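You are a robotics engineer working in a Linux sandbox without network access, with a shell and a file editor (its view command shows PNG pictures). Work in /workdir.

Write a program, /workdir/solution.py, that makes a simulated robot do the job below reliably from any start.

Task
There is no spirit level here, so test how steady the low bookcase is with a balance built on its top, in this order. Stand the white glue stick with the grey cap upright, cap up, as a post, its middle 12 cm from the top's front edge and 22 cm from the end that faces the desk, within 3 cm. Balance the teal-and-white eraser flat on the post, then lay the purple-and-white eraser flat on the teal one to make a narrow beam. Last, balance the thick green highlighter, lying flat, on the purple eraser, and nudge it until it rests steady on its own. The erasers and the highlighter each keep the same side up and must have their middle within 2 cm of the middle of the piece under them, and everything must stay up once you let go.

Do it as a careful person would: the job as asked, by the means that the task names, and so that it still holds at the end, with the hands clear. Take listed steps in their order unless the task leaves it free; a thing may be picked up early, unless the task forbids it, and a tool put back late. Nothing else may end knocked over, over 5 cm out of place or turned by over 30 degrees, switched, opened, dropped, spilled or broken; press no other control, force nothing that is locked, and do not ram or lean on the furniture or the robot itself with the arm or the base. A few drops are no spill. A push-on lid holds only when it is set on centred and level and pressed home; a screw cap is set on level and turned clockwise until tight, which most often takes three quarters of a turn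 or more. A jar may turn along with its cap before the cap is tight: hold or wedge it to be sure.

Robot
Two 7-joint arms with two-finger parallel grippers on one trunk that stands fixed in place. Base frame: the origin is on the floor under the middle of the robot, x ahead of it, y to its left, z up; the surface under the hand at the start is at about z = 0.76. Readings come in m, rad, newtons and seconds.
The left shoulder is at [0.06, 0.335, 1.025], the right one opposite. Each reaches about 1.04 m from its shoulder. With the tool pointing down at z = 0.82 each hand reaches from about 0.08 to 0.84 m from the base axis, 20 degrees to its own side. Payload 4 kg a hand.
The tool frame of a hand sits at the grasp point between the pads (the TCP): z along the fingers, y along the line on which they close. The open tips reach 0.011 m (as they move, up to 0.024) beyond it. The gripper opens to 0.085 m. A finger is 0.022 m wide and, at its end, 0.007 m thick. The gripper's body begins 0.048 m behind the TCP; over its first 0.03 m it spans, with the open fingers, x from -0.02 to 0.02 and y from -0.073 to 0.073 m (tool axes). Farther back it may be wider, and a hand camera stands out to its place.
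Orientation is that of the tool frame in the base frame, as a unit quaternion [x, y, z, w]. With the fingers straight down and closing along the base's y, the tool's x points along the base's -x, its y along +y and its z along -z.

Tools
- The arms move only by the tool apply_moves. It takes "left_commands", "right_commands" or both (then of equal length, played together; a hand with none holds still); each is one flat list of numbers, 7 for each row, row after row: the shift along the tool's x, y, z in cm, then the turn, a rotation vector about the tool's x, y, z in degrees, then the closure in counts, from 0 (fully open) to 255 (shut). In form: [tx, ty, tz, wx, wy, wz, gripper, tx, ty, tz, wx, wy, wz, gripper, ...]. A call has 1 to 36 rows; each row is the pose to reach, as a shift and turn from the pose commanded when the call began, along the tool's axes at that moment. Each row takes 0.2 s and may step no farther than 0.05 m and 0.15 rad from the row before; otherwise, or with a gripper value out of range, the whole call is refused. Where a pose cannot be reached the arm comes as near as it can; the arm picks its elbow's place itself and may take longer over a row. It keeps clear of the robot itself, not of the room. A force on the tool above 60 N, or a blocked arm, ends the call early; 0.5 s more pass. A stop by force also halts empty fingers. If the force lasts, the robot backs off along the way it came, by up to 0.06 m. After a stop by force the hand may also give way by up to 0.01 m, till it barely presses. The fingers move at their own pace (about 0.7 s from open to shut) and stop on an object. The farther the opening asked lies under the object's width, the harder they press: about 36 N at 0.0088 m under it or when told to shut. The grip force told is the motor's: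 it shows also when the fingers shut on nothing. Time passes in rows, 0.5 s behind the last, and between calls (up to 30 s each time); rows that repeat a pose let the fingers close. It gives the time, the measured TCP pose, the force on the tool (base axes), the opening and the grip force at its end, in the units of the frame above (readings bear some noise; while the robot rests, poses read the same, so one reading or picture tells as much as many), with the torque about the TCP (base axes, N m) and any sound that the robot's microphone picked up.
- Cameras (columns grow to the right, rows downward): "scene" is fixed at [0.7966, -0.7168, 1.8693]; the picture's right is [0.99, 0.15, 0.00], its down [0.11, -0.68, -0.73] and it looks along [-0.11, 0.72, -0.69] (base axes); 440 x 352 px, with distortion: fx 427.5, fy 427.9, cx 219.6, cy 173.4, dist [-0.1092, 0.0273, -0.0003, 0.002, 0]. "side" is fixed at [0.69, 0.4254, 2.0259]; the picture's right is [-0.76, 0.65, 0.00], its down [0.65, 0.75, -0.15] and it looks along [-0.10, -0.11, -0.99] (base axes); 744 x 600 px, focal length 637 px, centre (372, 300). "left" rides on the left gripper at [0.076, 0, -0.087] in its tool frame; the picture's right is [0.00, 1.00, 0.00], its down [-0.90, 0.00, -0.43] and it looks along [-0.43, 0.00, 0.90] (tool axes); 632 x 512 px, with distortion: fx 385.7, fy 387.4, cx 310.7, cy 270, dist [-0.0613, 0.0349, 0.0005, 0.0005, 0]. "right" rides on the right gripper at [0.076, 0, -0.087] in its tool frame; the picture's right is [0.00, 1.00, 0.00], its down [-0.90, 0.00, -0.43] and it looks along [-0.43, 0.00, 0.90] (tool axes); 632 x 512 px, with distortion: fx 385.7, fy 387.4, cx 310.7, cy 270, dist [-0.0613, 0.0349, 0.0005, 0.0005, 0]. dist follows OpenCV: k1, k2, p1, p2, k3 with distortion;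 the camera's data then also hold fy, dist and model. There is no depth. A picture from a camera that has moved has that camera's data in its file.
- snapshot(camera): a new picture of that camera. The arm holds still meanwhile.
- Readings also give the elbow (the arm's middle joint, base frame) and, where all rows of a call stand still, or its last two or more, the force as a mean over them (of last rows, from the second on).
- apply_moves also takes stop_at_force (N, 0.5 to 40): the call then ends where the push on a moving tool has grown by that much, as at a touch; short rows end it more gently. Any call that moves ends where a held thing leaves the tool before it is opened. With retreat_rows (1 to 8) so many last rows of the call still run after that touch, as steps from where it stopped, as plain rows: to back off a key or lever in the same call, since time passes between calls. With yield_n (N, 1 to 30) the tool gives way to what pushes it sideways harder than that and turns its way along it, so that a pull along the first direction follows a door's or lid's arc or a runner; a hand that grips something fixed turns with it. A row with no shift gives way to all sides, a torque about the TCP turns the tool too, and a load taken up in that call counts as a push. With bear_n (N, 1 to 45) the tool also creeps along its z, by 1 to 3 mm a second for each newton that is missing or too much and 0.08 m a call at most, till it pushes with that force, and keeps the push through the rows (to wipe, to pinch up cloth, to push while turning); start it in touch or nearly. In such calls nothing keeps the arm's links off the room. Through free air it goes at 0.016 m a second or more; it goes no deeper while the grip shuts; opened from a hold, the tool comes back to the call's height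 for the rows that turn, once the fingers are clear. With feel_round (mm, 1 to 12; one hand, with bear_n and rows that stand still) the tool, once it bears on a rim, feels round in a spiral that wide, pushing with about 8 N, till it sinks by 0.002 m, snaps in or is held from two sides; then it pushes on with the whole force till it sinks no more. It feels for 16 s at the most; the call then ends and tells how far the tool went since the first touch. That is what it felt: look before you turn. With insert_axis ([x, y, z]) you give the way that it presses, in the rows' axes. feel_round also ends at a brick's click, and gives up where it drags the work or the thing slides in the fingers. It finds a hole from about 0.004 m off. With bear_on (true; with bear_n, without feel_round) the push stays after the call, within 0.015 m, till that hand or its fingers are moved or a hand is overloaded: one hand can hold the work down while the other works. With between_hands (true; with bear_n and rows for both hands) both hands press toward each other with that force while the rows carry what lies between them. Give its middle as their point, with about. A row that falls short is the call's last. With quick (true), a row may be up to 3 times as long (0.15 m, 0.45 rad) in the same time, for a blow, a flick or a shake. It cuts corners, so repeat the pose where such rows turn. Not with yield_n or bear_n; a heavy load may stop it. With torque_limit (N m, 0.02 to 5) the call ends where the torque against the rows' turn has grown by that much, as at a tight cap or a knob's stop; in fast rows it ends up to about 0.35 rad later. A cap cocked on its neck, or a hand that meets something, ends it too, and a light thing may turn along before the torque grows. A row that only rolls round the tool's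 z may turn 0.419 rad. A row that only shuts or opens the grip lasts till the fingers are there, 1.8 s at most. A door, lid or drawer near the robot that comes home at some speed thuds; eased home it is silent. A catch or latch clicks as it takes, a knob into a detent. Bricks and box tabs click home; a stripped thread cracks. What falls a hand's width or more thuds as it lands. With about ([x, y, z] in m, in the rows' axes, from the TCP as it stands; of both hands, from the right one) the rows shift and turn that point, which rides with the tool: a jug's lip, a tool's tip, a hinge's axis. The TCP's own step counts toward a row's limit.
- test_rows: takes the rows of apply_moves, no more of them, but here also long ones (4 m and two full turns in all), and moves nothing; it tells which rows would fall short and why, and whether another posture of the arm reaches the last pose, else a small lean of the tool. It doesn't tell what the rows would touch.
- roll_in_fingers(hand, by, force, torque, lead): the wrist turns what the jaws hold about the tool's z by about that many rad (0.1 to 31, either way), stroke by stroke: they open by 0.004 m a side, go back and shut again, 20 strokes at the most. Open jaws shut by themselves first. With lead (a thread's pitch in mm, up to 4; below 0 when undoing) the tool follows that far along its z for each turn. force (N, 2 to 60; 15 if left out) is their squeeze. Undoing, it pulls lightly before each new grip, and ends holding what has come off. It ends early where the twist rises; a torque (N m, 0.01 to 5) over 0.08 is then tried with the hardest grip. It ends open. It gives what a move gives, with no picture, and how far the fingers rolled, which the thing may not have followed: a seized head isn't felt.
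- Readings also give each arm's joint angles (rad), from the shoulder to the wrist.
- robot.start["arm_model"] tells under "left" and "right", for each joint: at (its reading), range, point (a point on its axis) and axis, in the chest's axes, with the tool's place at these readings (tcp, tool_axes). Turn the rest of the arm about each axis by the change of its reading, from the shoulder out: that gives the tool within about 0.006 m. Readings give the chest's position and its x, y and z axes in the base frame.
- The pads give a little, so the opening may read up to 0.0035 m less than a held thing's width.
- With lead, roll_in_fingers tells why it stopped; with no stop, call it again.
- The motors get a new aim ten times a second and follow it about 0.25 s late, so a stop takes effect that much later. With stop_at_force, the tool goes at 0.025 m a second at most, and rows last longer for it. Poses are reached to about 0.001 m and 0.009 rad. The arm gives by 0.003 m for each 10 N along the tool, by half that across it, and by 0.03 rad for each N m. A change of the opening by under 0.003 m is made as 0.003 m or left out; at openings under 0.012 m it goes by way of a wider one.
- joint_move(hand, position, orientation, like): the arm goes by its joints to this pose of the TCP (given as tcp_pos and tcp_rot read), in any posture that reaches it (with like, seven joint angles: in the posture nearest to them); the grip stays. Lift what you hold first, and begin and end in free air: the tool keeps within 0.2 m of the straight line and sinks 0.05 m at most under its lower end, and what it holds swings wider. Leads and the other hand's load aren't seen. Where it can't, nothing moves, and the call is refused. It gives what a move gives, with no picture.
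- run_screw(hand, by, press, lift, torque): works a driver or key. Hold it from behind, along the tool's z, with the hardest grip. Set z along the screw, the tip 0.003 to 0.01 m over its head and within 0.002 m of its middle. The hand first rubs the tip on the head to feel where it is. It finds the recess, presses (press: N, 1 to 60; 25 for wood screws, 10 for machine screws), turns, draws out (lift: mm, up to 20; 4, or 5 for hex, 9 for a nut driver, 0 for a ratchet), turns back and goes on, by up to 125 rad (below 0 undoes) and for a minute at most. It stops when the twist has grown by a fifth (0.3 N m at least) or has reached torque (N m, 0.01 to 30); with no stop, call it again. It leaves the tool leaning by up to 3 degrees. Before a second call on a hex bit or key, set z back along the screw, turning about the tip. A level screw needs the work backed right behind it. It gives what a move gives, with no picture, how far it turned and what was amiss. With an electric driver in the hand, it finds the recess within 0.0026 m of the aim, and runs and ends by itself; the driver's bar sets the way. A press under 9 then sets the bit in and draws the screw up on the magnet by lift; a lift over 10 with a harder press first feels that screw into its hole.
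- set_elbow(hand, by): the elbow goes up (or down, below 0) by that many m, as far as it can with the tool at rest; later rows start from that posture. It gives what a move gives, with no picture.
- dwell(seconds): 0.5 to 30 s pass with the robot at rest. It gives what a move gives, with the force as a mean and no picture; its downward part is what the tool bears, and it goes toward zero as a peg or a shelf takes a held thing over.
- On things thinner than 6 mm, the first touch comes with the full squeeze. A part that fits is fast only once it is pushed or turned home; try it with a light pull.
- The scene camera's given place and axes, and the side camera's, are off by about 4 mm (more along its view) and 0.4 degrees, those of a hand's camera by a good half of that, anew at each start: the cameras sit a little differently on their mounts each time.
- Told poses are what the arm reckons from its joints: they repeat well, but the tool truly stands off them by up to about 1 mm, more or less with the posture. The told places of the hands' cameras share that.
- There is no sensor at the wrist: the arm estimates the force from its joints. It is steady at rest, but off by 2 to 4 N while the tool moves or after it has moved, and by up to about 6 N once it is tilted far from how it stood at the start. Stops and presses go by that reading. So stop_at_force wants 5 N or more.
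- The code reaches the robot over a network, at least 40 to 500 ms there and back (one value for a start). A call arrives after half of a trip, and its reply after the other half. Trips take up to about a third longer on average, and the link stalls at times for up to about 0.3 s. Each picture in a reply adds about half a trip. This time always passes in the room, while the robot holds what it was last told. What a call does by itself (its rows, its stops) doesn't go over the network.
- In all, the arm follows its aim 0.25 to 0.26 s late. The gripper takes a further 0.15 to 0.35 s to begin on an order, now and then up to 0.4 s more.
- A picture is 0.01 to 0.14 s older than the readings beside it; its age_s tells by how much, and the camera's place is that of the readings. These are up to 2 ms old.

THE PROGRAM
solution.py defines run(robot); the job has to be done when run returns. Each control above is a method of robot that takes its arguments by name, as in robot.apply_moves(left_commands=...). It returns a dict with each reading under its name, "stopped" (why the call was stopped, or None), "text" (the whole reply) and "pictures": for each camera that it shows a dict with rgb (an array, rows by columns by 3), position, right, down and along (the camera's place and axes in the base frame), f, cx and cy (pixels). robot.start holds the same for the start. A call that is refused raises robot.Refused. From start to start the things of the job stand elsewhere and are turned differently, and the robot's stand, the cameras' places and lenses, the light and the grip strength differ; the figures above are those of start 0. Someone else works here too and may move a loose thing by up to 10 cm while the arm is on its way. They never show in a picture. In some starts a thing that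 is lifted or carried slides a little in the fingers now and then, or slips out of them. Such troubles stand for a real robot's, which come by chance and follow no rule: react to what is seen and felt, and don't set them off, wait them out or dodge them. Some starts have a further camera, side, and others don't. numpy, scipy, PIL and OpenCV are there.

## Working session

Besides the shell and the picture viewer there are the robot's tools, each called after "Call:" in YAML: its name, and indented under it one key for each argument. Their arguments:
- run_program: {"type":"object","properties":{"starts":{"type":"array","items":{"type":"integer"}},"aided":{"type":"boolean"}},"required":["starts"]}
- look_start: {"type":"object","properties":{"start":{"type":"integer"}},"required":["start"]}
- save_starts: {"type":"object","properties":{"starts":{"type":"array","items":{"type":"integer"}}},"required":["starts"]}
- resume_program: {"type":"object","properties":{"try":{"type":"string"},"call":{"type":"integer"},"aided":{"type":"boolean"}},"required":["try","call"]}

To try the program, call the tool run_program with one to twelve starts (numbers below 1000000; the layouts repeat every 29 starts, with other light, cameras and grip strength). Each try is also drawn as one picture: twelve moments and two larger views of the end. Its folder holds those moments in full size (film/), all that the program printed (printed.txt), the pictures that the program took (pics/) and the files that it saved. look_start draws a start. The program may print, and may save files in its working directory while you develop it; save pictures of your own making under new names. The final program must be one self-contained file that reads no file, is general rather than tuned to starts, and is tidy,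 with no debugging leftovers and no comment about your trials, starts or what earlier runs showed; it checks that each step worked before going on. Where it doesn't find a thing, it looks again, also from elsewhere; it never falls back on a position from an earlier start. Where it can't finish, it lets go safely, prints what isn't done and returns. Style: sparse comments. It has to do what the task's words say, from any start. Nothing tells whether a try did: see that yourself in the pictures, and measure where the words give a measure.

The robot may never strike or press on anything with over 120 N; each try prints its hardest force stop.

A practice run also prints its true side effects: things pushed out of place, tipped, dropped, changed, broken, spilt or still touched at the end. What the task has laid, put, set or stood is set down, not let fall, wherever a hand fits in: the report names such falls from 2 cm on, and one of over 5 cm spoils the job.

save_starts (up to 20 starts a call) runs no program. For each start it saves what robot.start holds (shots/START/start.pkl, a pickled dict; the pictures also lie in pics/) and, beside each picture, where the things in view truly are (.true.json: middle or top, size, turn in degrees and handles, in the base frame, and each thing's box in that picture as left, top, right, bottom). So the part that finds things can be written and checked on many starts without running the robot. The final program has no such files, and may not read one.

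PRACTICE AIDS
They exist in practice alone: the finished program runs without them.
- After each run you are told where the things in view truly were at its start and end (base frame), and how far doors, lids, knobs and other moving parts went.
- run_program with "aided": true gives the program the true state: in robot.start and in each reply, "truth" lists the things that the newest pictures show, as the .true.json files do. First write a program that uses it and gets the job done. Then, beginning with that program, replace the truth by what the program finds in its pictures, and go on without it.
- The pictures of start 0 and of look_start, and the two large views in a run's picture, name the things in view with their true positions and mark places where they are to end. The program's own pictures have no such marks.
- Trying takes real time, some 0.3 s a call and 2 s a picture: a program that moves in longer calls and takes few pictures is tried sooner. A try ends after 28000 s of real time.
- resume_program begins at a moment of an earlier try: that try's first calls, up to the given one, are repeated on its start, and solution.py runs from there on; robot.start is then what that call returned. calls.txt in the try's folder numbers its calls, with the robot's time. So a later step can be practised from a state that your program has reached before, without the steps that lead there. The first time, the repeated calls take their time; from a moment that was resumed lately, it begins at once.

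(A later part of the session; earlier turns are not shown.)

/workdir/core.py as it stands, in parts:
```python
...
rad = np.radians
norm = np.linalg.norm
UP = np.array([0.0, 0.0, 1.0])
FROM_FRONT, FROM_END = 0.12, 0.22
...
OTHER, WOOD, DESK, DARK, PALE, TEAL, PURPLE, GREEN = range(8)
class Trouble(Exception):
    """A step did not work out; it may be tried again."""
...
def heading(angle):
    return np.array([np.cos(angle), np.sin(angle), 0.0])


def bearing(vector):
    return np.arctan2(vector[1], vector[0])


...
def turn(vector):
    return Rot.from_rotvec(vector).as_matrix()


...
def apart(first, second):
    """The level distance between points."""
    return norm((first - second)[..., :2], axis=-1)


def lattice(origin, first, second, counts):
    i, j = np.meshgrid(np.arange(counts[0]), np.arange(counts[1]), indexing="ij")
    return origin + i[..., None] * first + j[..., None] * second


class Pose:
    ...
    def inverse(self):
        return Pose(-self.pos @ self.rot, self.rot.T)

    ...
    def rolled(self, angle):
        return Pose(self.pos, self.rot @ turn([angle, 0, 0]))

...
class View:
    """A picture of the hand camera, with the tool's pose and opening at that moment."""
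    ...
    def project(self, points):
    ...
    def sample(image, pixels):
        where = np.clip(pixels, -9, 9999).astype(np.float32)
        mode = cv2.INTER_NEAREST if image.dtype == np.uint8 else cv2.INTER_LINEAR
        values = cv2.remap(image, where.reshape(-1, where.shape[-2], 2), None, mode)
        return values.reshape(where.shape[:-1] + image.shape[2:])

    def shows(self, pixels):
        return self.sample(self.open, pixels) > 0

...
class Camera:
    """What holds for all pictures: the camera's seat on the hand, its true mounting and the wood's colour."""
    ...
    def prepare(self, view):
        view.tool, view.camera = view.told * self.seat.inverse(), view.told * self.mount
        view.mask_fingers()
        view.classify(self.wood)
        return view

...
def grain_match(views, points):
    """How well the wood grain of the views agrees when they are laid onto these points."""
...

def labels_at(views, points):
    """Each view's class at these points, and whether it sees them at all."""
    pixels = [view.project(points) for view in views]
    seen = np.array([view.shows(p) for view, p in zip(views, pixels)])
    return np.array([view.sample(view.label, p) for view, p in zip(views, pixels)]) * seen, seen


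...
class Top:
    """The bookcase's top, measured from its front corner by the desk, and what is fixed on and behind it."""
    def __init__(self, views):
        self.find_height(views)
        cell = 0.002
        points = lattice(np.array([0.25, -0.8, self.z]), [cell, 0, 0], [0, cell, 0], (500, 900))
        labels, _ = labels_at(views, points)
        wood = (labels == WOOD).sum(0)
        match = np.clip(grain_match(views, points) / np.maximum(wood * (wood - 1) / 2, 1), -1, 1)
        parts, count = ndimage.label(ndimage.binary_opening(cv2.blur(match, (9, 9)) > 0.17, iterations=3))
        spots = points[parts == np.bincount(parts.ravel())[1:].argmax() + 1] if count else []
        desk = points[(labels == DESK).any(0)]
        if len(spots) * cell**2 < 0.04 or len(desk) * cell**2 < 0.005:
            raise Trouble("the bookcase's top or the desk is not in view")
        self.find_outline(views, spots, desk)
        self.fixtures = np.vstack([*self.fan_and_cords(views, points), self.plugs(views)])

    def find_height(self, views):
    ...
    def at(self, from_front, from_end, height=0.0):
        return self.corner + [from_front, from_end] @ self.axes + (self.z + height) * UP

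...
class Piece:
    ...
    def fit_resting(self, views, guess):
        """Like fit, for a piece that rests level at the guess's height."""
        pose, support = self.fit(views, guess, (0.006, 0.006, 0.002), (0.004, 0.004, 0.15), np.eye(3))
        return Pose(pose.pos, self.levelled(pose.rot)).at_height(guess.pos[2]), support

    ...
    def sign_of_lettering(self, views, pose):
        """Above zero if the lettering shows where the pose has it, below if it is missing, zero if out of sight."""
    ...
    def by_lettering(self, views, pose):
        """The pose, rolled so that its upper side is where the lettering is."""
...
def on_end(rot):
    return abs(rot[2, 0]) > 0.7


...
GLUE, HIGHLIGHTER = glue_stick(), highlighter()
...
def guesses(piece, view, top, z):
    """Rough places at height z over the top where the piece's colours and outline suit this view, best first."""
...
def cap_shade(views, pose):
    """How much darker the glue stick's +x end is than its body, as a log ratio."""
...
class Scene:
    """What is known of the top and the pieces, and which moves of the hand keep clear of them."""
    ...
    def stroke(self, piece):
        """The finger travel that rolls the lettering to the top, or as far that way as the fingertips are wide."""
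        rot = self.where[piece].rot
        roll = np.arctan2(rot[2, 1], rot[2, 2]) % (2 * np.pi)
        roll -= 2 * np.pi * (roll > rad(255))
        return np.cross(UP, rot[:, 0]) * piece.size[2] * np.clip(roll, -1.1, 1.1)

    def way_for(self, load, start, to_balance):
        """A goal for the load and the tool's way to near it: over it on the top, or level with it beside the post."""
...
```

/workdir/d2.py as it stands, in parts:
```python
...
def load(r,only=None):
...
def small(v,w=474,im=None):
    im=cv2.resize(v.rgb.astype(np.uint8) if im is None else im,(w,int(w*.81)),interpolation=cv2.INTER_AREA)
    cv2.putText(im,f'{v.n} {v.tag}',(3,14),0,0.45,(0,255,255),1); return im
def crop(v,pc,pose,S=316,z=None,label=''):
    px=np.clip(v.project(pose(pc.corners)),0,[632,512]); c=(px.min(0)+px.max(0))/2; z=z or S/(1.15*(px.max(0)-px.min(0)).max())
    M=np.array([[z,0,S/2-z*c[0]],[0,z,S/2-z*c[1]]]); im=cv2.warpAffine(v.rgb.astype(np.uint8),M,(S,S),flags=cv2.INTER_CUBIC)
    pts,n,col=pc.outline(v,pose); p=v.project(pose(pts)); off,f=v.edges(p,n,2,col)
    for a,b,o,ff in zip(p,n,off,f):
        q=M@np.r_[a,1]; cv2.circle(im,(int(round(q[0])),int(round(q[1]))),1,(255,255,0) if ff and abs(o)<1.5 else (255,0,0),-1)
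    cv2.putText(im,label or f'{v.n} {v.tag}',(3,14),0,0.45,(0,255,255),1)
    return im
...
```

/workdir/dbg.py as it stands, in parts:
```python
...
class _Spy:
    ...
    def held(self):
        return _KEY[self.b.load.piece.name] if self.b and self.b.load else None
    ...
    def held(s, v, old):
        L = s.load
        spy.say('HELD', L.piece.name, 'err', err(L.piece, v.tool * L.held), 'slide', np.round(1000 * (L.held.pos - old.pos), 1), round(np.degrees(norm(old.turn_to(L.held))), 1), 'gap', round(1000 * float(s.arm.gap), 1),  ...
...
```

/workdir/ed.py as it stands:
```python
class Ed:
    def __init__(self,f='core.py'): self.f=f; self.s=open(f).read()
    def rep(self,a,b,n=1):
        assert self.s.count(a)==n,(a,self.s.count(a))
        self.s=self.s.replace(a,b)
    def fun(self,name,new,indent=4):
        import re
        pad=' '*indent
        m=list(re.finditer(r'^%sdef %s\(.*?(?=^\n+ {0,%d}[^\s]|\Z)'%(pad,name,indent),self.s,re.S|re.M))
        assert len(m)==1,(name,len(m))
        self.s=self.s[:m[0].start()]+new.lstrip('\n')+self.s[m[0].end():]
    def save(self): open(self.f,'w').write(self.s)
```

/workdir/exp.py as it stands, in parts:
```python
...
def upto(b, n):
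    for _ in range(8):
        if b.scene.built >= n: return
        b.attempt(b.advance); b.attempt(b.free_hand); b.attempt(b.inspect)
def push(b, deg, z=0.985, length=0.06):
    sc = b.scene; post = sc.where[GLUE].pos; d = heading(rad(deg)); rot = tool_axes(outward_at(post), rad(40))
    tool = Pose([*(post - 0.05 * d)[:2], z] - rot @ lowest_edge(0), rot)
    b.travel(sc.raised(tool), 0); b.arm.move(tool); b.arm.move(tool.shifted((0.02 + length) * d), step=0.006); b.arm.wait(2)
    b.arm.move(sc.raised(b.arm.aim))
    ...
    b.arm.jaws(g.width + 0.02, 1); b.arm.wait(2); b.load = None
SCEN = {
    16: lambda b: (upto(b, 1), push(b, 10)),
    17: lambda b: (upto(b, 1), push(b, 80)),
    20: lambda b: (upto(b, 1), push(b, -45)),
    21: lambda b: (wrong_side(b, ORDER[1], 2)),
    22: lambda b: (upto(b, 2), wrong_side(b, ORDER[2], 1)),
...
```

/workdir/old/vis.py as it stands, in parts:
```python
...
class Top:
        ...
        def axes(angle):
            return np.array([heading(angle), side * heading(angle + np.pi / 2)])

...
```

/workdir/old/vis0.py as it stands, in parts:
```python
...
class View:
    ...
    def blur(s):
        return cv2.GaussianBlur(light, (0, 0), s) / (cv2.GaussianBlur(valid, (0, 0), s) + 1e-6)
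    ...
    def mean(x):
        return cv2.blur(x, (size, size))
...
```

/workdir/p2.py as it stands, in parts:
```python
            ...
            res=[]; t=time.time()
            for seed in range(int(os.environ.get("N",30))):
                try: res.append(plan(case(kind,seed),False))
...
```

```bash
cd /workdir && python - <<'E'
from ed import Ed
e=Ed(); e.rep("way_for(grasp, pose * grasp.held.inverse(), to_balance)","way_for(grasp, pose * grasp.tool, to_balance)"); e.save()
E
cat > t30.py <<'E'
from d2 import *
V=load('runs/016_start26',lambda l:l['n'] in (492,494,496,498,500,532,534,536,538))
ims=[]
for v in V[4:]:
    pose=Pose(*v.where['hl']); pose=HIGHLIGHTER.fit_resting([v],pose)[0]; pose=Pose(pose.pos,turn(bearing(pose.rot[:,0])*UP))
    s=[HIGHLIGHTER.sign_of_lettering([v],pose.rolled(a)) for a in rad(np.arange(-60,61,6))]
    print(v.n,np.array(s))
    g=np.array([[(x,-0.008*np.sin(a),0.008*np.cos(a)) for x in np.linspace(-0.062,0.062,620)] for a in np.linspace(-1.57,1.57,110)])
    im=v.sample(v.rgb,v.project(pose(g))).astype(np.uint8); cv2.putText(im,str(v.n),(3,14),0,0.45,(0,255,255),1); ims.append(im)
save(ims,2)
E
python t30.py
```

```text
492 [-0.22 -0.21 -0.22 -0.22 -0.22 -0.21 -0.2  -0.13  0.02  0.14  0.16  0.09 -0.03 -0.13 -0.18 -0.19 -0.2  -0.23 -0.29 -0.4  -0.55]
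494 [-0.2  -0.19 -0.19 -0.2  -0.2  -0.19 -0.13 -0.03  0.08  0.11  0.08  0.04  0.09  0.34  0.77  1.09  0.    0.    0.    0.    0.  ]
496 [-0.2  -0.21 -0.21 -0.21 -0.2  -0.21 -0.2  -0.13  0.02  0.15  0.18  0.1  -0.04 -0.15 -0.19 -0.19 -0.19 -0.2  -0.22 -0.27 -0.38]
498 [-0.2  -0.2  -0.2  -0.2  -0.2  -0.2  -0.2  -0.13  0.01  0.15  0.19  0.13  0.   -0.11 -0.16 -0.17 -0.17 -0.17 -0.19 -0.24 -0.33]
500 [-0.15 -0.14 -0.15 -0.15 -0.16 -0.16 -0.16 -0.11  0.03  0.16  0.2   0.12 -0.02 -0.14 -0.19 -0.19 -0.19 -0.2  -0.22 -0.25 -0.33]
532 [ 0.    0.    0.    0.    0.    0.    0.    0.    0.    0.    0.    0.   -0.03 -0.14 -0.2  -0.22 -0.22 -0.21 -0.2  -0.19 -0.18]
534 [ 0.    0.    0.    0.    0.   -0.19 -0.17 -0.09  0.01  0.1   0.14  0.1   0.   -0.1  -0.17 -0.2  -0.2  -0.21 -0.21 -0.21 -0.21]
536 [-0.19 -0.2  -0.2  -0.2  -0.2  -0.19 -0.17 -0.1   0.    0.1   0.15  0.12  0.04 -0.06 -0.13 -0.17 -0.18 -0.19 -0.19 -0.2  -0.2 ]
538 [-0.18 -0.16 -0.16 -0.16 -0.16 -0.15 -0.16 -0.12  0.01  0.15  0.21  0.16  0.02 -0.12 -0.18 -0.19 -0.18 -0.18 -0.17 -0.17 -0.17]
```

View /workdir/v/a.png

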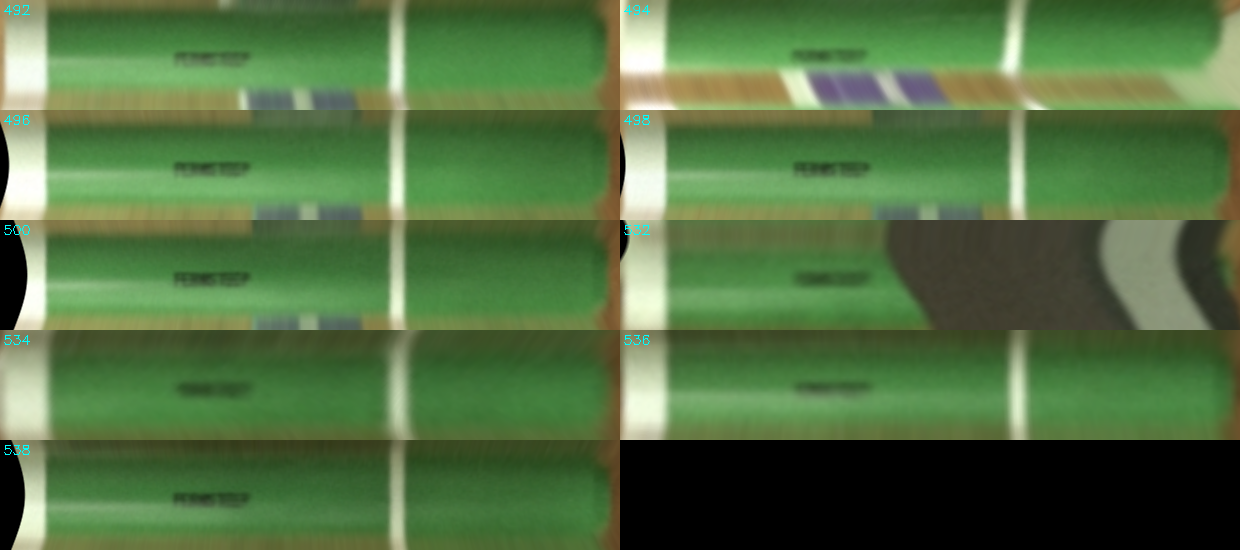

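```bash
cd /workdir && python - <<'E'
from ed import Ed
e=Ed()
e.rep("if norm(eye) < min(0.33, 3 * eye[2]) and min(s.mean() for s in seen) > 0.5:","if norm(eye) < min(0.33, 3 * eye[2]) and abs(eye[1]) < 1.2 * eye[2] and min(map(np.mean, seen)) > 0.5:")
e.rep('''                self.where[piece] = pose if confirmed else piece.by_lettering(clear, pose)
''','''                moved = apart(pose.pos, self.where[piece].pos) > 0.0015
                self.where[piece] = piece.by_lettering(clear, pose) if moved and not confirmed else pose
''')
e.save()
E
grep -B6 -A6 TROUBLE runs/016_start22/dbg.txt | grep -v HELD | cut -c1-250 | head -20
cat > t31.py <<'E'
from d2 import *
V=load('runs/016_start20'); top=Top(V[:4]); ims=[]
for v in V[:4]:
    pose=Pose([0.879,0.107,0.948],turn([0,-np.pi/2,0]))
    gs=guesses(GLUE,v,top,top.z); print([ (np.round(g.pos,3),on_end(g.rot)) for g in gs if apart(g.pos,pose.pos)<0.05], len(gs))
    ims.append(crop(v,GLUE,pose))
p,s=GLUE.fit_resting(V[:4],pose); print(p.pos,s,cap_shade(V[:4],p),[cap_shade([v],p) for v in V[:4]])
save(ims,4)
E
python t31.py
```

```text
[44 70s] LOOSE teal(0.731 0.381 0.905 yaw -91 up 0)[ 0.8  0.7 -0.7] purple(0.741 0.029 0.905 yaw 0 up 0)[ 1.3 -0.7 -0.7] hl(0.781 0.101 0.908 yaw -0 up 0)[0.6 0.6 0. ] cpu 0.0
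[44 70s] REVIEW 1 glue(0.800 0.200 0.948 yaw -115 up 0)[0.7 0.  0. ]
[44 70s] GRASP teal eraser True (0.728 0.381 0.924 az -1 tilt 33) 0 85 cpu 0.2
[46 73s] LOOSE teal(0.731 0.380 0.905 yaw -90 up 0)[ 0.6  0.2 -0.7] purple(0.741 0.029 0.905 yaw 0 up 0)[ 1.3 -0.7 -0.7] hl(0.781 0.101 0.908 yaw -0 up 0)[0.6 0.6 0. ] cpu 0.0
[47 75s] MOVED teal [0.73, 0.38, 0.906] [0.736, 0.327, 0.906] -90.0 0 tcp [0.7283 0.3803 1.0894]
[48 75s] LOOSE MISSING teal eraser purple(0.741 0.029 0.905 yaw 0 up 0)[ 1.3 -0.7 -0.7] hl(0.781 0.101 0.908 yaw -0 up 0)[0.6 0.6 0. ] cpu 0.7
[48 75s] TROUBLE approach the teal eraser is not where it was
[54 83s] LOOSE MISSING teal eraser purple(0.741 0.029 0.905 yaw 0 up 0)[ 1.3 -0.7 -0.7] hl(0.781 0.101 0.908 yaw -0 up 0)[0.6 0.6 0. ] cpu 0.3
[54 83s] LOOSE teal(0.737 0.326 0.905 yaw -90 up 0)[ 1.  -0.8 -0.7] purple(0.741 0.028 0.905 yaw 0 up 0)[ 1.  -1.9 -0.7] hl(0.780 0.099 0.908 yaw -0 up 0)[ 0.3 -0.5  0. ] cpu 0.2
[54 83s] REVIEW 1 glue(0.799 0.199 0.948 yaw -146 up 0)[ 0.4 -0.8  0. ]
[54 83s] GRASP teal eraser True (0.734 0.326 0.924 az -0 tilt 33) 0 85 cpu 0.1
[56 86s] LOOSE teal(0.737 0.327 0.905 yaw -90 up 0)[ 0.7 -0.1 -0.7] purple(0.741 0.028 0.905 yaw 0 up 0)[ 1.  -1.9 -0.7] hl(0.781 0.100 0.908 yaw -1 up 0)[0.8 0.4 0. ] cpu 0.0
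[58 89s] LOOSE teal(0.736 0.327 0.905 yaw -90 up 0)[ 0.2 -0.  -0.7] purple(0.741 0.028 0.905 yaw 0 up 0)[ 1.  -1.9 -0.7] hl(0.781 0.100 0.908 yaw -1 up 0)[0.8 0.4 0. ] cpu 0.0
[] 2
[] 0
[] 2
[] 0
[0.88 0.11 0.95] 0.7888349514563107 0.44940376 [np.float32(0.457911), np.float32(0.42390156), np.float32(0.4408965), np.float32(0.46780062)]
```

View /workdir/v/a.png

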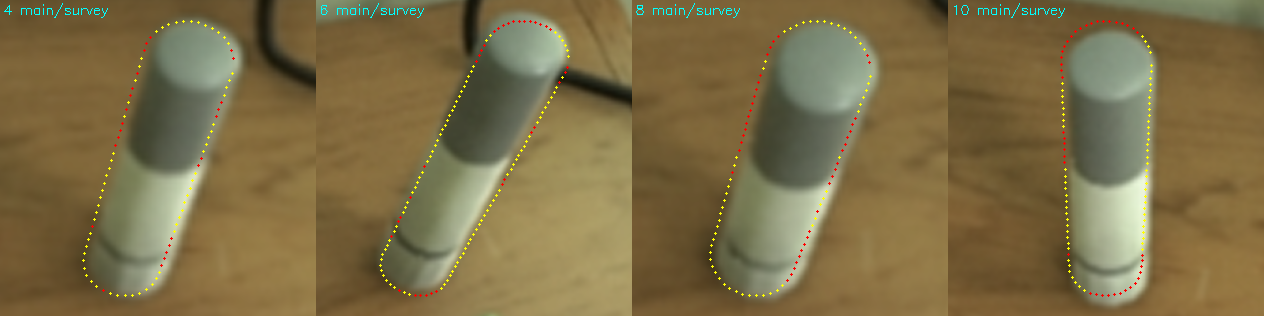

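```bash
cd /workdir && cat >> t31.py <<'E'
ims=[]
for v in V[:4]:
    w=copy.copy(v); w.rgb=lab(v).astype(np.float32); ims.append(crop(w,GLUE,pose))
save(ims,4); print(top.z, top.corner, top.depth, top.length)
E
python t31.py | tail -1
```

```text
0.8990000000000002 [0.65 0.12 0.  ] 0.044999999999998264 0.6125144362042866
```

View /workdir/v/a.png

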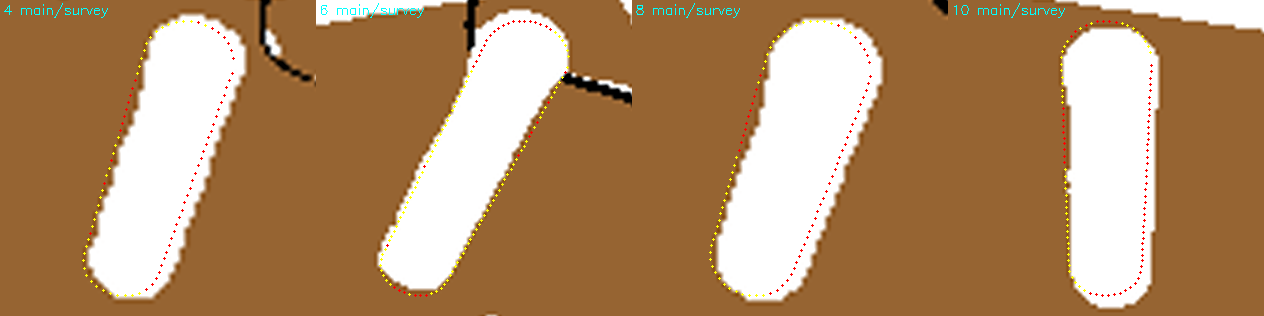

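```bash
cd /workdir && cat > t32.py <<'E'
from d2 import *
V=load(sys.argv[1],lambda l:False)[:4]; top=Top(V); cell=0.002
points = lattice(np.array([0.25, -0.8, top.z]), [cell, 0, 0], [0, cell, 0], (500, 900))
labels, _ = labels_at(V, points)
wood = (labels == WOOD).sum(0)
match = np.clip(grain_match(V, points) / np.maximum(wood * (wood - 1) / 2, 1), -1, 1)
m=cv2.blur(match,(9,9)); parts, count = ndimage.label(ndimage.binary_opening(m > 0.17, iterations=3))
big=parts == np.bincount(parts.ravel())[1:].argmax() + 1
im=np.dstack([np.clip(m*400,0,255),np.clip(m*400,0,255),big*200]).astype(np.uint8)[150:440,300:][::-1,::-1]
a=np.hstack([small(v,300) for v in V]); b=np.hstack([im,V[2].sample(V[2].rgb,V[2].project(points)).astype(np.uint8)[150:440,300:][::-1,::-1]])
cv2.imwrite('v/a.png',np.vstack([a,b])[...,::-1]); print(top.z,top.corner,top.axes,top.depth,top.length)
E
python t32.py runs/016_start20
```

```text
0.8990000000000002 [0.65 0.12 0.  ] [[ 1.   -0.08  0.  ]
 [ 0.08  1.    0.  ]] 0.044999999999998264 0.6125144362042866
```

View /workdir/v/a.png

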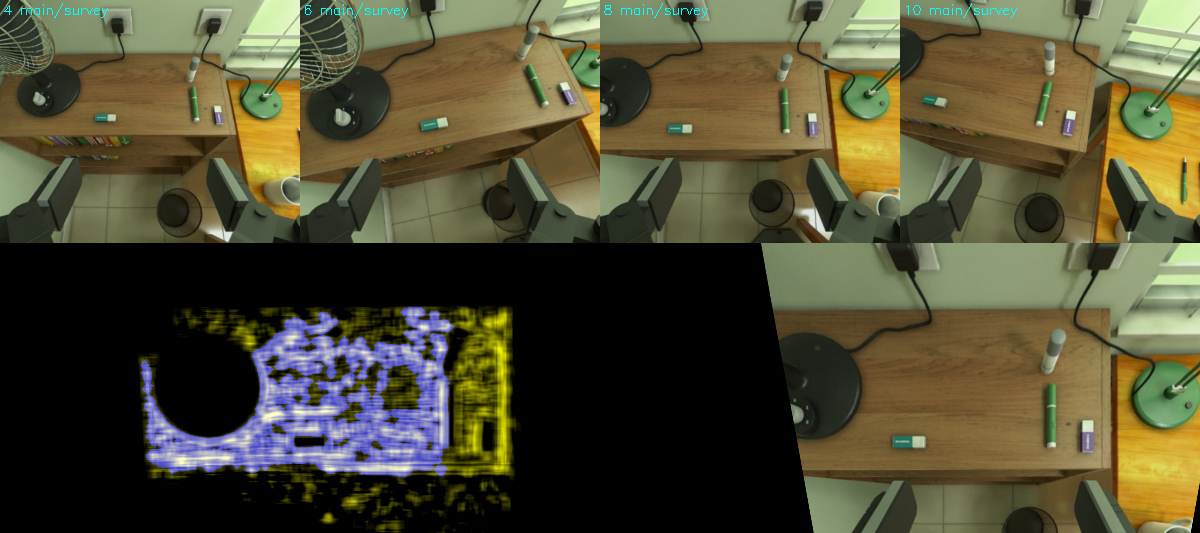

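```bash
cd /workdir && ls runs/*/log*.pkl | wc -l; ls runs/009_start5; cat > mkviews.py <<'E'
import pickle,glob,os
S=pickle.load(open('surveys.pkl','rb')) if os.path.exists('surveys.pkl') else {}
for f in sorted(glob.glob('runs/*/log2.pkl')):
    k=int(f.split('start')[1].split('/')[0])
    if k in S or f[5:8] in ('012','013'): continue
    L=pickle.load(open(f,'rb'))[:4]
    if all('survey' in l['tag'] for l in L): S[k]=L
pickle.dump(S,open('surveys.pkl','wb')); print(sorted(S))
E
python mkviews.py; df -h . | tail -1; du -sh runs
```

```text
47
calls.txt
film
film.png
log.pkl
pics
printed.txt
solution.py
[1, 2, 3, 5, 6, 8, 9, 12, 13, 14, 15, 16, 17, 18, 19, 20, 21, 22, 23, 24, 26, 27, 28]
/dev/vda        252G  5.1G   77G   7% /
3.5G	runs
```

```bash
cd /workdir && python - <<'E'
from ed import Ed
e=Ed()
e.rep('''        match = np.clip(grain_match(views, points) / np.maximum(wood * (wood - 1) / 2, 1), -1, 1)
        parts, count = ndimage.label(ndimage.binary_opening(cv2.blur(match, (9, 9)) > 0.17, iterations=3))
        spots = points[parts == np.bincount(parts.ravel())[1:].argmax() + 1] if count else []
        desk = points[(labels == DESK).any(0)]
        if len(spots) * cell**2 < 0.04 or len(desk) * cell**2 < 0.005:
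            raise Trouble("the bookcase's top or the desk is not in view")
        self.find_outline(views, spots, desk)
''','''        match = np.clip(grain_match(views, points) / np.maximum(wood * (wood - 1) / 2, 1), -1, 1)
        desk = points[(labels == DESK).any(0)]
        if (wood > 1).sum() * cell**2 < 0.05 or len(desk) * cell**2 < 0.005:
            raise Trouble("the bookcase's top or the desk is not in view")
        typical = np.percentile(cv2.blur(match, (15, 15))[wood > 1], 85)
        self.find_outline(views, points[wood > 1], match[wood > 1] - 0.3 * typical, desk)
        if self.depth < 1.5 * FROM_FRONT or self.length < 1.5 * FROM_END:
            raise Trouble("the outline of the bookcase's top is not clear")
''')
e.fun('find_outline','''
    def find_outline(self, views, spots, scores, desk):
        """Takes the rectangle of wooden spots with the best total score, and then its edges from the colours."""
        def edge(outward, onward, rough):
            """Strength and place of the best colour step that all views share near a rough bound."""
            first, last = np.percentile(spots @ onward, (2, 98))
            start = self.z * UP + (rough - 0.04) * outward + first * onward
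            points = lattice(start, 0.001 * outward, 0.004 * onward, (81, int((last - first) / 0.004) + 1))
            strength = 0
            for view in views:
                pixels = view.project(points)
                colour, seen = np.log(view.sample(view.rgb, pixels) + 20), view.shows(pixels)
                step = norm(ndimage.gaussian_filter1d(colour, 1.5, axis=0, order=1), axis=2)[4:-4]
                on_wood = view.sample(view.label, pixels)[:-8] == WOOD
                strength += (np.tanh(step / 0.1) * (seen[:-8] & seen[8:] & on_wood)).sum(1)
            return strength.max(), rough - 0.036 + 0.001 * strength.argmax()

        rough = max(rad(np.arange(-40, 40.1)), key=lambda a: best_span(spots @ heading(a), scores)[0])
        for direction in (heading(rough), heading(rough + np.pi / 2)):
            _, low, high = best_span(spots @ direction, scores)
            within = (spots @ direction >= low) & (spots @ direction <= high)
            spots, scores = spots[within], scores[within]
        angle = max(rough + rad(np.arange(-5, 5.1, 0.25)), key=lambda a: edge(
            heading(a), heading(a + np.pi / 2), best_span(spots @ heading(a), scores)[2])[0])
        inward, onward = heading(angle), heading(angle + np.pi / 2)
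        onward *= np.sign(np.median(spots @ onward) - np.median(desk @ onward))
        (_, front, back), (_, end, far) = (best_span(spots @ direction, scores) for direction in (inward, onward))
        self.rough = front, back, end, far, rough
        front, end = -edge(-inward, onward, -front)[1], -edge(-onward, inward, -end)[1]
        self.depth, self.length = edge(inward, onward, back)[1] - front, far - end
        self.axes, self.corner = np.array([inward, onward]), front * inward + end * onward
''')
e.rep('''def labels_at(views, points):''','''def best_span(places, scores):
    """The stretch of a line over which the scores add up to most: that sum and the two ends."""
    sums, bins = np.histogram(places, 1000, (-1.5, 1.5), weights=scores)
    total = np.r_[0, np.cumsum(sums)]
    last = (total - np.minimum.accumulate(total)).argmax()
    first = last - total[last::-1].argmin()
    return total[last] - total[first], bins[first], bins[last]


def labels_at(views, points):''')
e.save()
E
cat > t33.py <<'E'
from d2 import *
S=pickle.load(open('surveys.pkl','rb')); rng=np.random.default_rng(0)
np.set_printoptions(precision=0,suppress=True)
def views(k,blur=0,noise=0):
    V=[]
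    for l in S[k]:
        pic=dict(l['pic']); im=cv2.imdecode(pic['rgb'],1).astype(np.float32)
        if blur: im=np.clip(cv2.GaussianBlur(im,(0,0),blur)+rng.normal(0,noise,im.shape),0,255)
        pic['rgb']=im; V.append(View(pic,Pose(l['pos'],l['rot']),l['gap']))
    cam=Camera(V); return [cam.prepare(v) for v in V]
if __name__=='__main__':
  blur,noise=map(float,sys.argv[1:3])
  for k in (map(int,sys.argv[3:]) if sys.argv[3:] else sorted(S)):
    try:
        V=views(k,blur,noise); t=Top(V); sc=Scene(t)
        r=getattr(t,'rough',np.zeros(5))
        print(k,'rough',1000*(np.array(r[:4])-[0.678,0.998,-0.02,0.76]),round(np.degrees(r[4])),'site',1000*(t.at(.12,.22)-[.8,.2,.9]),'depth %.3f ang %.2f'%(t.depth,np.degrees(bearing(t.axes[0]))),len(t.fixtures),flush=True)
    except Trouble as e: print(k,e)
E
export OMP_NUM_THREADS=1; (python t33.py 0 0 > o1.txt 2>&1 & python t33.py 1.0 3 > o2.txt 2>&1; wait); paste o1.txt o2.txt | sed 's/rough//g; s/\. / /g; s/  */ /g'
```

```text
1 [ -9 -5 -1 -64.] 0 site [-4 2 2.] depth 0.319 ang 0.25 1951	1 [ -9 -5 -1 -64.] 0 site [-4 1 0.] depth 0.319 ang 0.25 1853
2 [-12 1 2 -67.] 1 site [-1 -0 -0.] depth 0.321 ang 0.00 1926	2 [-15 1 5 -67.] 1 site [-2 0 -0.] depth 0.321 ang 0.00 1836
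3 [ -9 1 2 -43.] 0 site [-2 -2 -2.] depth 0.322 ang 0.00 1896	3 [ -9 -2 2 -46.] 0 site [-2 -2 -2.] depth 0.321 ang 0.00 1826
5 [-12 -5 5 -43.] 1 site [-3 3 1.] depth 0.319 ang 0.00 1952	5 [-12 -5 8 -49.] 1 site [-3 3 1.] depth 0.319 ang 0.00 1806
6 [ -9 -2 5 -64.] 0 site [-3 1 -2.] depth 0.321 ang 0.00 2055	6 [ -9 -2 5 -61.] 0 site [-3 1 -2.] depth 0.321 ang 0.00 1897
8 [-12 -5 -1 -52.] 0 site [-5 -1 -1.] depth 0.320 ang 0.25 1913	8 [-12 -5 -1 -52.] 0 site [-5 -1 -1.] depth 0.320 ang 0.25 1834
9 [-12 -5 5 -49.] 0 site [-3 2 0.] depth 0.319 ang 0.00 1960	9 [ -9 -5 5 -49.] 0 site [-3 2 0.] depth 0.319 ang 0.00 1830
12 [ -9 1 2 -46.] 0 site [-2 -1 -2.] depth 0.321 ang 0.00 1961	12 [ -9 -2 2 -49.] 0 site [-2 -1 -2.] depth 0.320 ang 0.00 1860
13 [ -9 -2 -1 -49.] 0 site [-2 -1 -1.] depth 0.319 ang 0.25 1943	13 [ -9 -2 -1 -52.] 0 site [-4 -1 -1.] depth 0.321 ang 0.25 1833
14 [ -9 -5 5 -43.] 0 site [-3 1 -0.] depth 0.319 ang 0.00 1916	14 [-18 -5 2 -43.] 1 site [-4 1 -1.] depth 0.320 ang 0.00 1823
15 [-12 -2 2 -49.] 1 site [-3 -0 -1.] depth 0.321 ang 0.00 2024	15 [-12 -5 2 -49.] 1 site [-3 -0 -1.] depth 0.320 ang 0.00 1878
16 [-12 -5 -1 -49.] 0 site [-5 1 -1.] depth 0.319 ang 0.25 1911	16 [-12 -8 2 -49.] 1 site [-5 0 -2.] depth 0.318 ang 0.25 1841
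17 [ -9 -2 -1 -55.] 0 site [-3 0 1.] depth 0.320 ang 0.25 2019	17 [ -9 -5 5 -52.] 0 site [-3 1 1.] depth 0.319 ang 0.00 1912
18 [ -9 -2 5 -46.] 0 site [-2 1 1.] depth 0.319 ang 0.00 1948	18 [ -9 -5 2 -46.] 0 site [-3 -0 1.] depth 0.320 ang 0.00 1837
19 [ -9 -5 2 -61.] 0 site [-3 -0 -0.] depth 0.319 ang 0.00 1938	19 [ -9 -5 2 -61.] 0 site [-4 -0 -1.] depth 0.320 ang 0.00 1831
20 [ -9 -2 -4 -49.] 0 site [-4 -2 -1.] depth 0.322 ang 0.25 1849	20 [ -9 -2 -16 -49.] 0 site [-4 -3 -1.] depth 0.319 ang 0.25 1818
21 [ -9 -5 2 -49.] 0 site [-3 1 1.] depth 0.319 ang 0.00 2011	21 [ -9 -5 5 -49.] 0 site [-3 1 1.] depth 0.319 ang 0.00 1882
22 [ -9 -2 2 -49.] 0 site [-2 -0 -0.] depth 0.321 ang 0.00 1944	22 [ -9 -2 5 -49.] 0 site [-2 0 -0.] depth 0.320 ang 0.00 1847
23 [ -9 -5 5 -43.] 0 site [-3 2 -0.] depth 0.320 ang 0.00 1935	23 [ -9 -5 5 -43.] 0 site [-3 1 -0.] depth 0.319 ang 0.00 1806
24 [-12 -2 8 -58.] 0 site [-3 1 -2.] depth 0.322 ang -0.25 1883	24 [-12 1 8 -58.] 0 site [-3 2 -2.] depth 0.322 ang -0.25 1798
26 [-12 -8 2 -58.] 0 site [-5 -0 -3.] depth 0.319 ang 0.00 1848	26 [-12 -8 5 -58.] 0 site [-5 0 -3.] depth 0.319 ang 0.00 1802
27 [ -9 -2 2 -43.] 0 site [-3 -0 -1.] depth 0.321 ang 0.00 2009	27 [ -9 -2 -1 -43.] 0 site [-3 0 -2.] depth 0.320 ang 0.00 1878
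28 [ -9 -5 5 -58.] 0 site [-2 1 1.] depth 0.319 ang 0.00 1978	28 [-12 -5 5 -58.] 1 site [-3 2 1.] depth 0.320 ang 0.00 1854
```

```bash
cd /workdir && python - <<'E'
from ed import Ed
e=Ed(); e.rep("        self.rough = front, back, end, far, rough\n",""); e.save()
E
sed -i 's/for seed in range(int(os.environ.get("N",30)))/for seed in range(int(os.environ.get("M",0)),int(os.environ.get("N",30)))/' p2.py
export OMP_NUM_THREADS=1; (N=15 timeout 550 python p2.py lie teal_edge > o1.txt 2>&1 & M=15 N=30 timeout 550 python p2.py lie hl_up > o2.txt 2>&1; wait); cat o1.txt o2.txt | cut -c1-200
```

```text
lie [5, 5, 5, 4, 5, 4, 4, 5, 5, 4, 5, 4, 5, 5, 4] 64
teal_edge [5, 6, 4, 5, 5, 5, 5, 5, 5, 4, 5, 4, 5, 5, 5] 70
lie [4, 5, 4, 4, 4, 5, 4, 5, 5, 4, 4, 4, 5, 4, 4] 47
hl_up [1, 1, 1, 1, 1, 1, 1, 1, 6, 8, 1, 1, 8, 1, 1] 26
```

```bash
cd /workdir && for s in 23 27 28; do echo "== $s"; grep -e STROKE -e TROUBLE -e STATE -e STAGED -e MOVED -e SHORT -e STOP -e "GRIP hl" runs/016_start$s/dbg.txt | sed "s/'name': 'highlighter', //; s/'size': [^]]*\], //" | cut -c1-200 | head -24; done; grep -h -e SHORT -e STOP -e UNFOLD runs/016_start{21,22,24,26}/dbg.txt | grep -v "^\[2 " | cut -c1-200| head
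```

```text
== 23
[10 19s] STROKE (0.773 0.097 0.947 az -0 tilt 40) [ 0.      0.0148 -0.    ]
[27 49s] MOVED hl [0.78, 0.1, 0.908] [0.78, 0.107, 0.908] 0.0 51 tcp [0.7731 0.0968 0.9412]
[34 59s] STAGED roll 50 {'centre': [0.779, 0.108, 0.908], 'yaw': 0.0, 'tilt': 54, 'foot_top_z': [0.896, 0.92]} hl(0.779 0.108 0.908 yaw 0 up 56)
[34 59s] STROKE (0.771 0.105 0.947 az 0 tilt 40) [-0.      0.0148  0.    ]
[51 80s] MOVED hl [0.779, 0.108, 0.908] [0.779, 0.115, 0.908] 0.0 104 tcp [0.7718 0.1051 0.9412]
[58 90s] STAGED roll 50 {'centre': [0.778, 0.115, 0.908], 'yaw': 0.0, 'tilt': 108, 'foot_top_z': [0.897, 0.919]} hl(0.778 0.116 0.908 yaw 0 up 124)
[58 90s] STAGED 23
[62 94s] STATE ('teal', [0.73, 0.38, 0.906], -90.0, 0) ('purple', [0.74, 0.03, 0.906], 0.0, 0) ('glue', [0.94, 0.113, 0.948], -162.0, 0) ('hl', [0.778, 0.115, 0.908], 0.0, 108)
[192 246s] STROKE (0.770 0.111 0.947 az 0 tilt 40) [-0.0001  0.0187  0.    ]
[210 266s] MOVED hl [0.778, 0.115, 0.908] [0.778, 0.125, 0.908] 1.0 177 tcp [0.7714 0.1106 0.9412]
[217 276s] STROKE (0.765 0.122 0.945 az 1 tilt 50) [-0.0002  0.0187  0.    ]
[235 297s] MOVED hl [0.777, 0.125, 0.908] [0.777, 0.134, 0.908] 1.0 116 tcp [0.7658 0.1213 0.9396]
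[242 307s] STROKE (0.764 0.132 0.945 az 1 tilt 50) [-0.0003  0.0187  0.    ]
[260 327s] MOVED hl [0.777, 0.135, 0.908] [0.777, 0.145, 0.908] 2.0 41 tcp [0.7643 0.1315 0.9395]
[267 337s] STROKE (0.764 0.143 0.945 az 1 tilt 50) [-0.0004  0.0142  0.    ]
[285 356s] MOVED hl [0.776, 0.146, 0.908] [0.776, 0.153, 0.908] 2.0 15 tcp [0.7636 0.1428 0.9397]
[292 365s] STROKE (0.762 0.155 0.945 az 2 tilt 50) [ 0.0001 -0.0047 -0.    ]
[325 405s] GRIP hl(0.774 0.151 0.908 yaw 2 up 4) err [ 0.2  0.7 -0.8] sup 0.79 gap 15.7 J [ 0.7  0.8  0.5  1.6  1.2  0.  -1.7]
== 27
[67 120s] STOP stopped in row 5 (left hand): the held thing left the tool; the commanded pose is now the  [0.7751 0.3025 0.9943] [1.1 1.6 0.3]
[67 120s] SHORT (0.775 0.302 0.994 az 35 tilt 33) for (0.776 0.302 0.994 az 35 tilt 33) J [ 0.3  0.7  0.2  1.1  0.4  0.9 -1. ]
[68 122s] TROUBLE check_load the teal eraser slipped out of the fingers
[69 123s] STOP stopped in row 1 (left hand): the held thing left the tool; the commanded pose is now the  [0.7752 0.3023 0.9944] [0.9 1.6 0.3]
[69 123s] SHORT (0.775 0.302 0.994 az 35 tilt 33) for (0.775 0.302 0.994 az 35 tilt 33) J [ 0.3  0.7  0.2  1.1  0.4  0.9 -1. ]
[170 281s] GRIP hl(0.780 0.099 0.908 yaw 0 up 4) err [-0.2 -0.6 -0.6] sup 0.95 gap 15.5 J [ 0.5  0.8  0.1  1.4  0.4  0.4 -0.8]
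[185 302s] MOVED purple [0.796, 0.201, 1.014] [0.797, 0.196, 1.014] -56.0 0 tcp [0.7993 0.176  1.0698]
[186 304s] STAGED 27
[192 313s] STATE ('teal', [0.796, 0.201, 1.003], -55.0, 0) ('purple', [0.797, 0.196, 1.014], -56.0, 0) ('glue', [0.797, 0.201, 0.949], 24.0, 0) ('hl', [0.818, 0.132, 0.908], 23.0, 72)
[226 363s] STROKE (0.808 0.124 0.946 az 22 tilt 50) [-0.007   0.0173  0.    ]
[243 389s] MOVED hl [0.818, 0.132, 0.908] [0.814, 0.142, 0.908] 23.0 1 tcp [0.8077 0.123  0.9397]
[259 418s] GRIP hl(0.813 0.141 0.909 yaw 23 up 2) err [-0.6 -0.1 -0.4] sup 0.95 gap 15.5 J [ 0.9  1.   0.7  1.2  0.2  0.5 -1.1]
== 28
[67 125s] STOP stopped in row 2 (left hand): the held thing left the tool; the commanded pose is now the  [0.7275 0.3805 0.9456] [-0.4  0.3 -2.8]
[67 125s] SHORT (0.728 0.381 0.946 az 1 tilt 33) for (0.727 0.380 0.945 az 0 tilt 33) J [-0.2  0.6 -0.1  1.5  0.   0.4  0.1]
[68 127s] TROUBLE check_load the teal eraser slipped out of the fingers
[68 127s] STAGED 28
[74 137s] STATE ('teal', [0.73, 0.381, 0.906], -86.0, 0) ('purple', [0.74, 0.03, 0.906], 0.0, 0) ('glue', [0.798, 0.201, 0.948], 0.0, 0) ('hl', [0.78, 0.1, 0.908], 0.0, 0)
[170 280s] GRIP hl(0.780 0.099 0.908 yaw 0 up 6) err [ 0.3  0.5 -0.6] sup 0.95 gap 15.6 J [ 0.6  0.8  0.3  1.3  0.3  0.4 -0.6]
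[171 283s] STOP stopped in row 2 (left hand): the held thing left the tool; the commanded pose is now the  [0.7704 0.0986 0.9479] [-0.9 -0.2 -1.2]
[171 283s] SHORT (0.770 0.099 0.948 az 0 tilt 40) for (0.770 0.100 0.949 az 0 tilt 40) J [ 0.6  0.7  0.2  1.3  0.3  0.4 -0.6]
[172 285s] TROUBLE check_load the highlighter slipped out of the fingers
[187 310s] GRIP hl(0.779 0.099 0.908 yaw 1 up 6) err [ 0.2  0.  -0.8] sup 0.91 gap 15.6 J [ 0.6  0.8  0.3  1.4  0.3  0.4 -0.7]
[320 393s] UNFOLD
[134 198s] UNFOLD
[127 150s] SHORT (0.838 0.239 1.092 az -55 tilt 40) for (0.755 0.207 1.090 az -10 tilt 40) J [-0.1  1.1 -0.8  0.   0.2  1.6  0.9]
[129 158s] UNFOLD
[219 280s] UNFOLD
[333 415s] UNFOLD
[821 943s] UNFOLD
[1243 1402s] UNFOLD
```

```bash
cd /workdir && python - <<'E'
from ed import Ed
e=Ed(); e.rep("* piece.size[2] * np.clip(roll, -1.1, 1.1)","* 0.9 * piece.size[2] * np.clip(roll, -1.2, 1.2)"); e.save()
e=Ed('exp.py'); e.rep("SCEN = {\n","""SCEN = {
    0: lambda b: (upto(b, 1), push(b, -90)),
    1: lambda b: (upto(b, 3), push(b, -50, 0.96, 0.02)),
    2: lambda b: (upto(b, 2), push(b, 110, 0.96, 0.02)),
"""); e.save()
E
cat core.py dbg.py exp.py > solution.py && python -c "import solution"
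```

```text
(no output)
```

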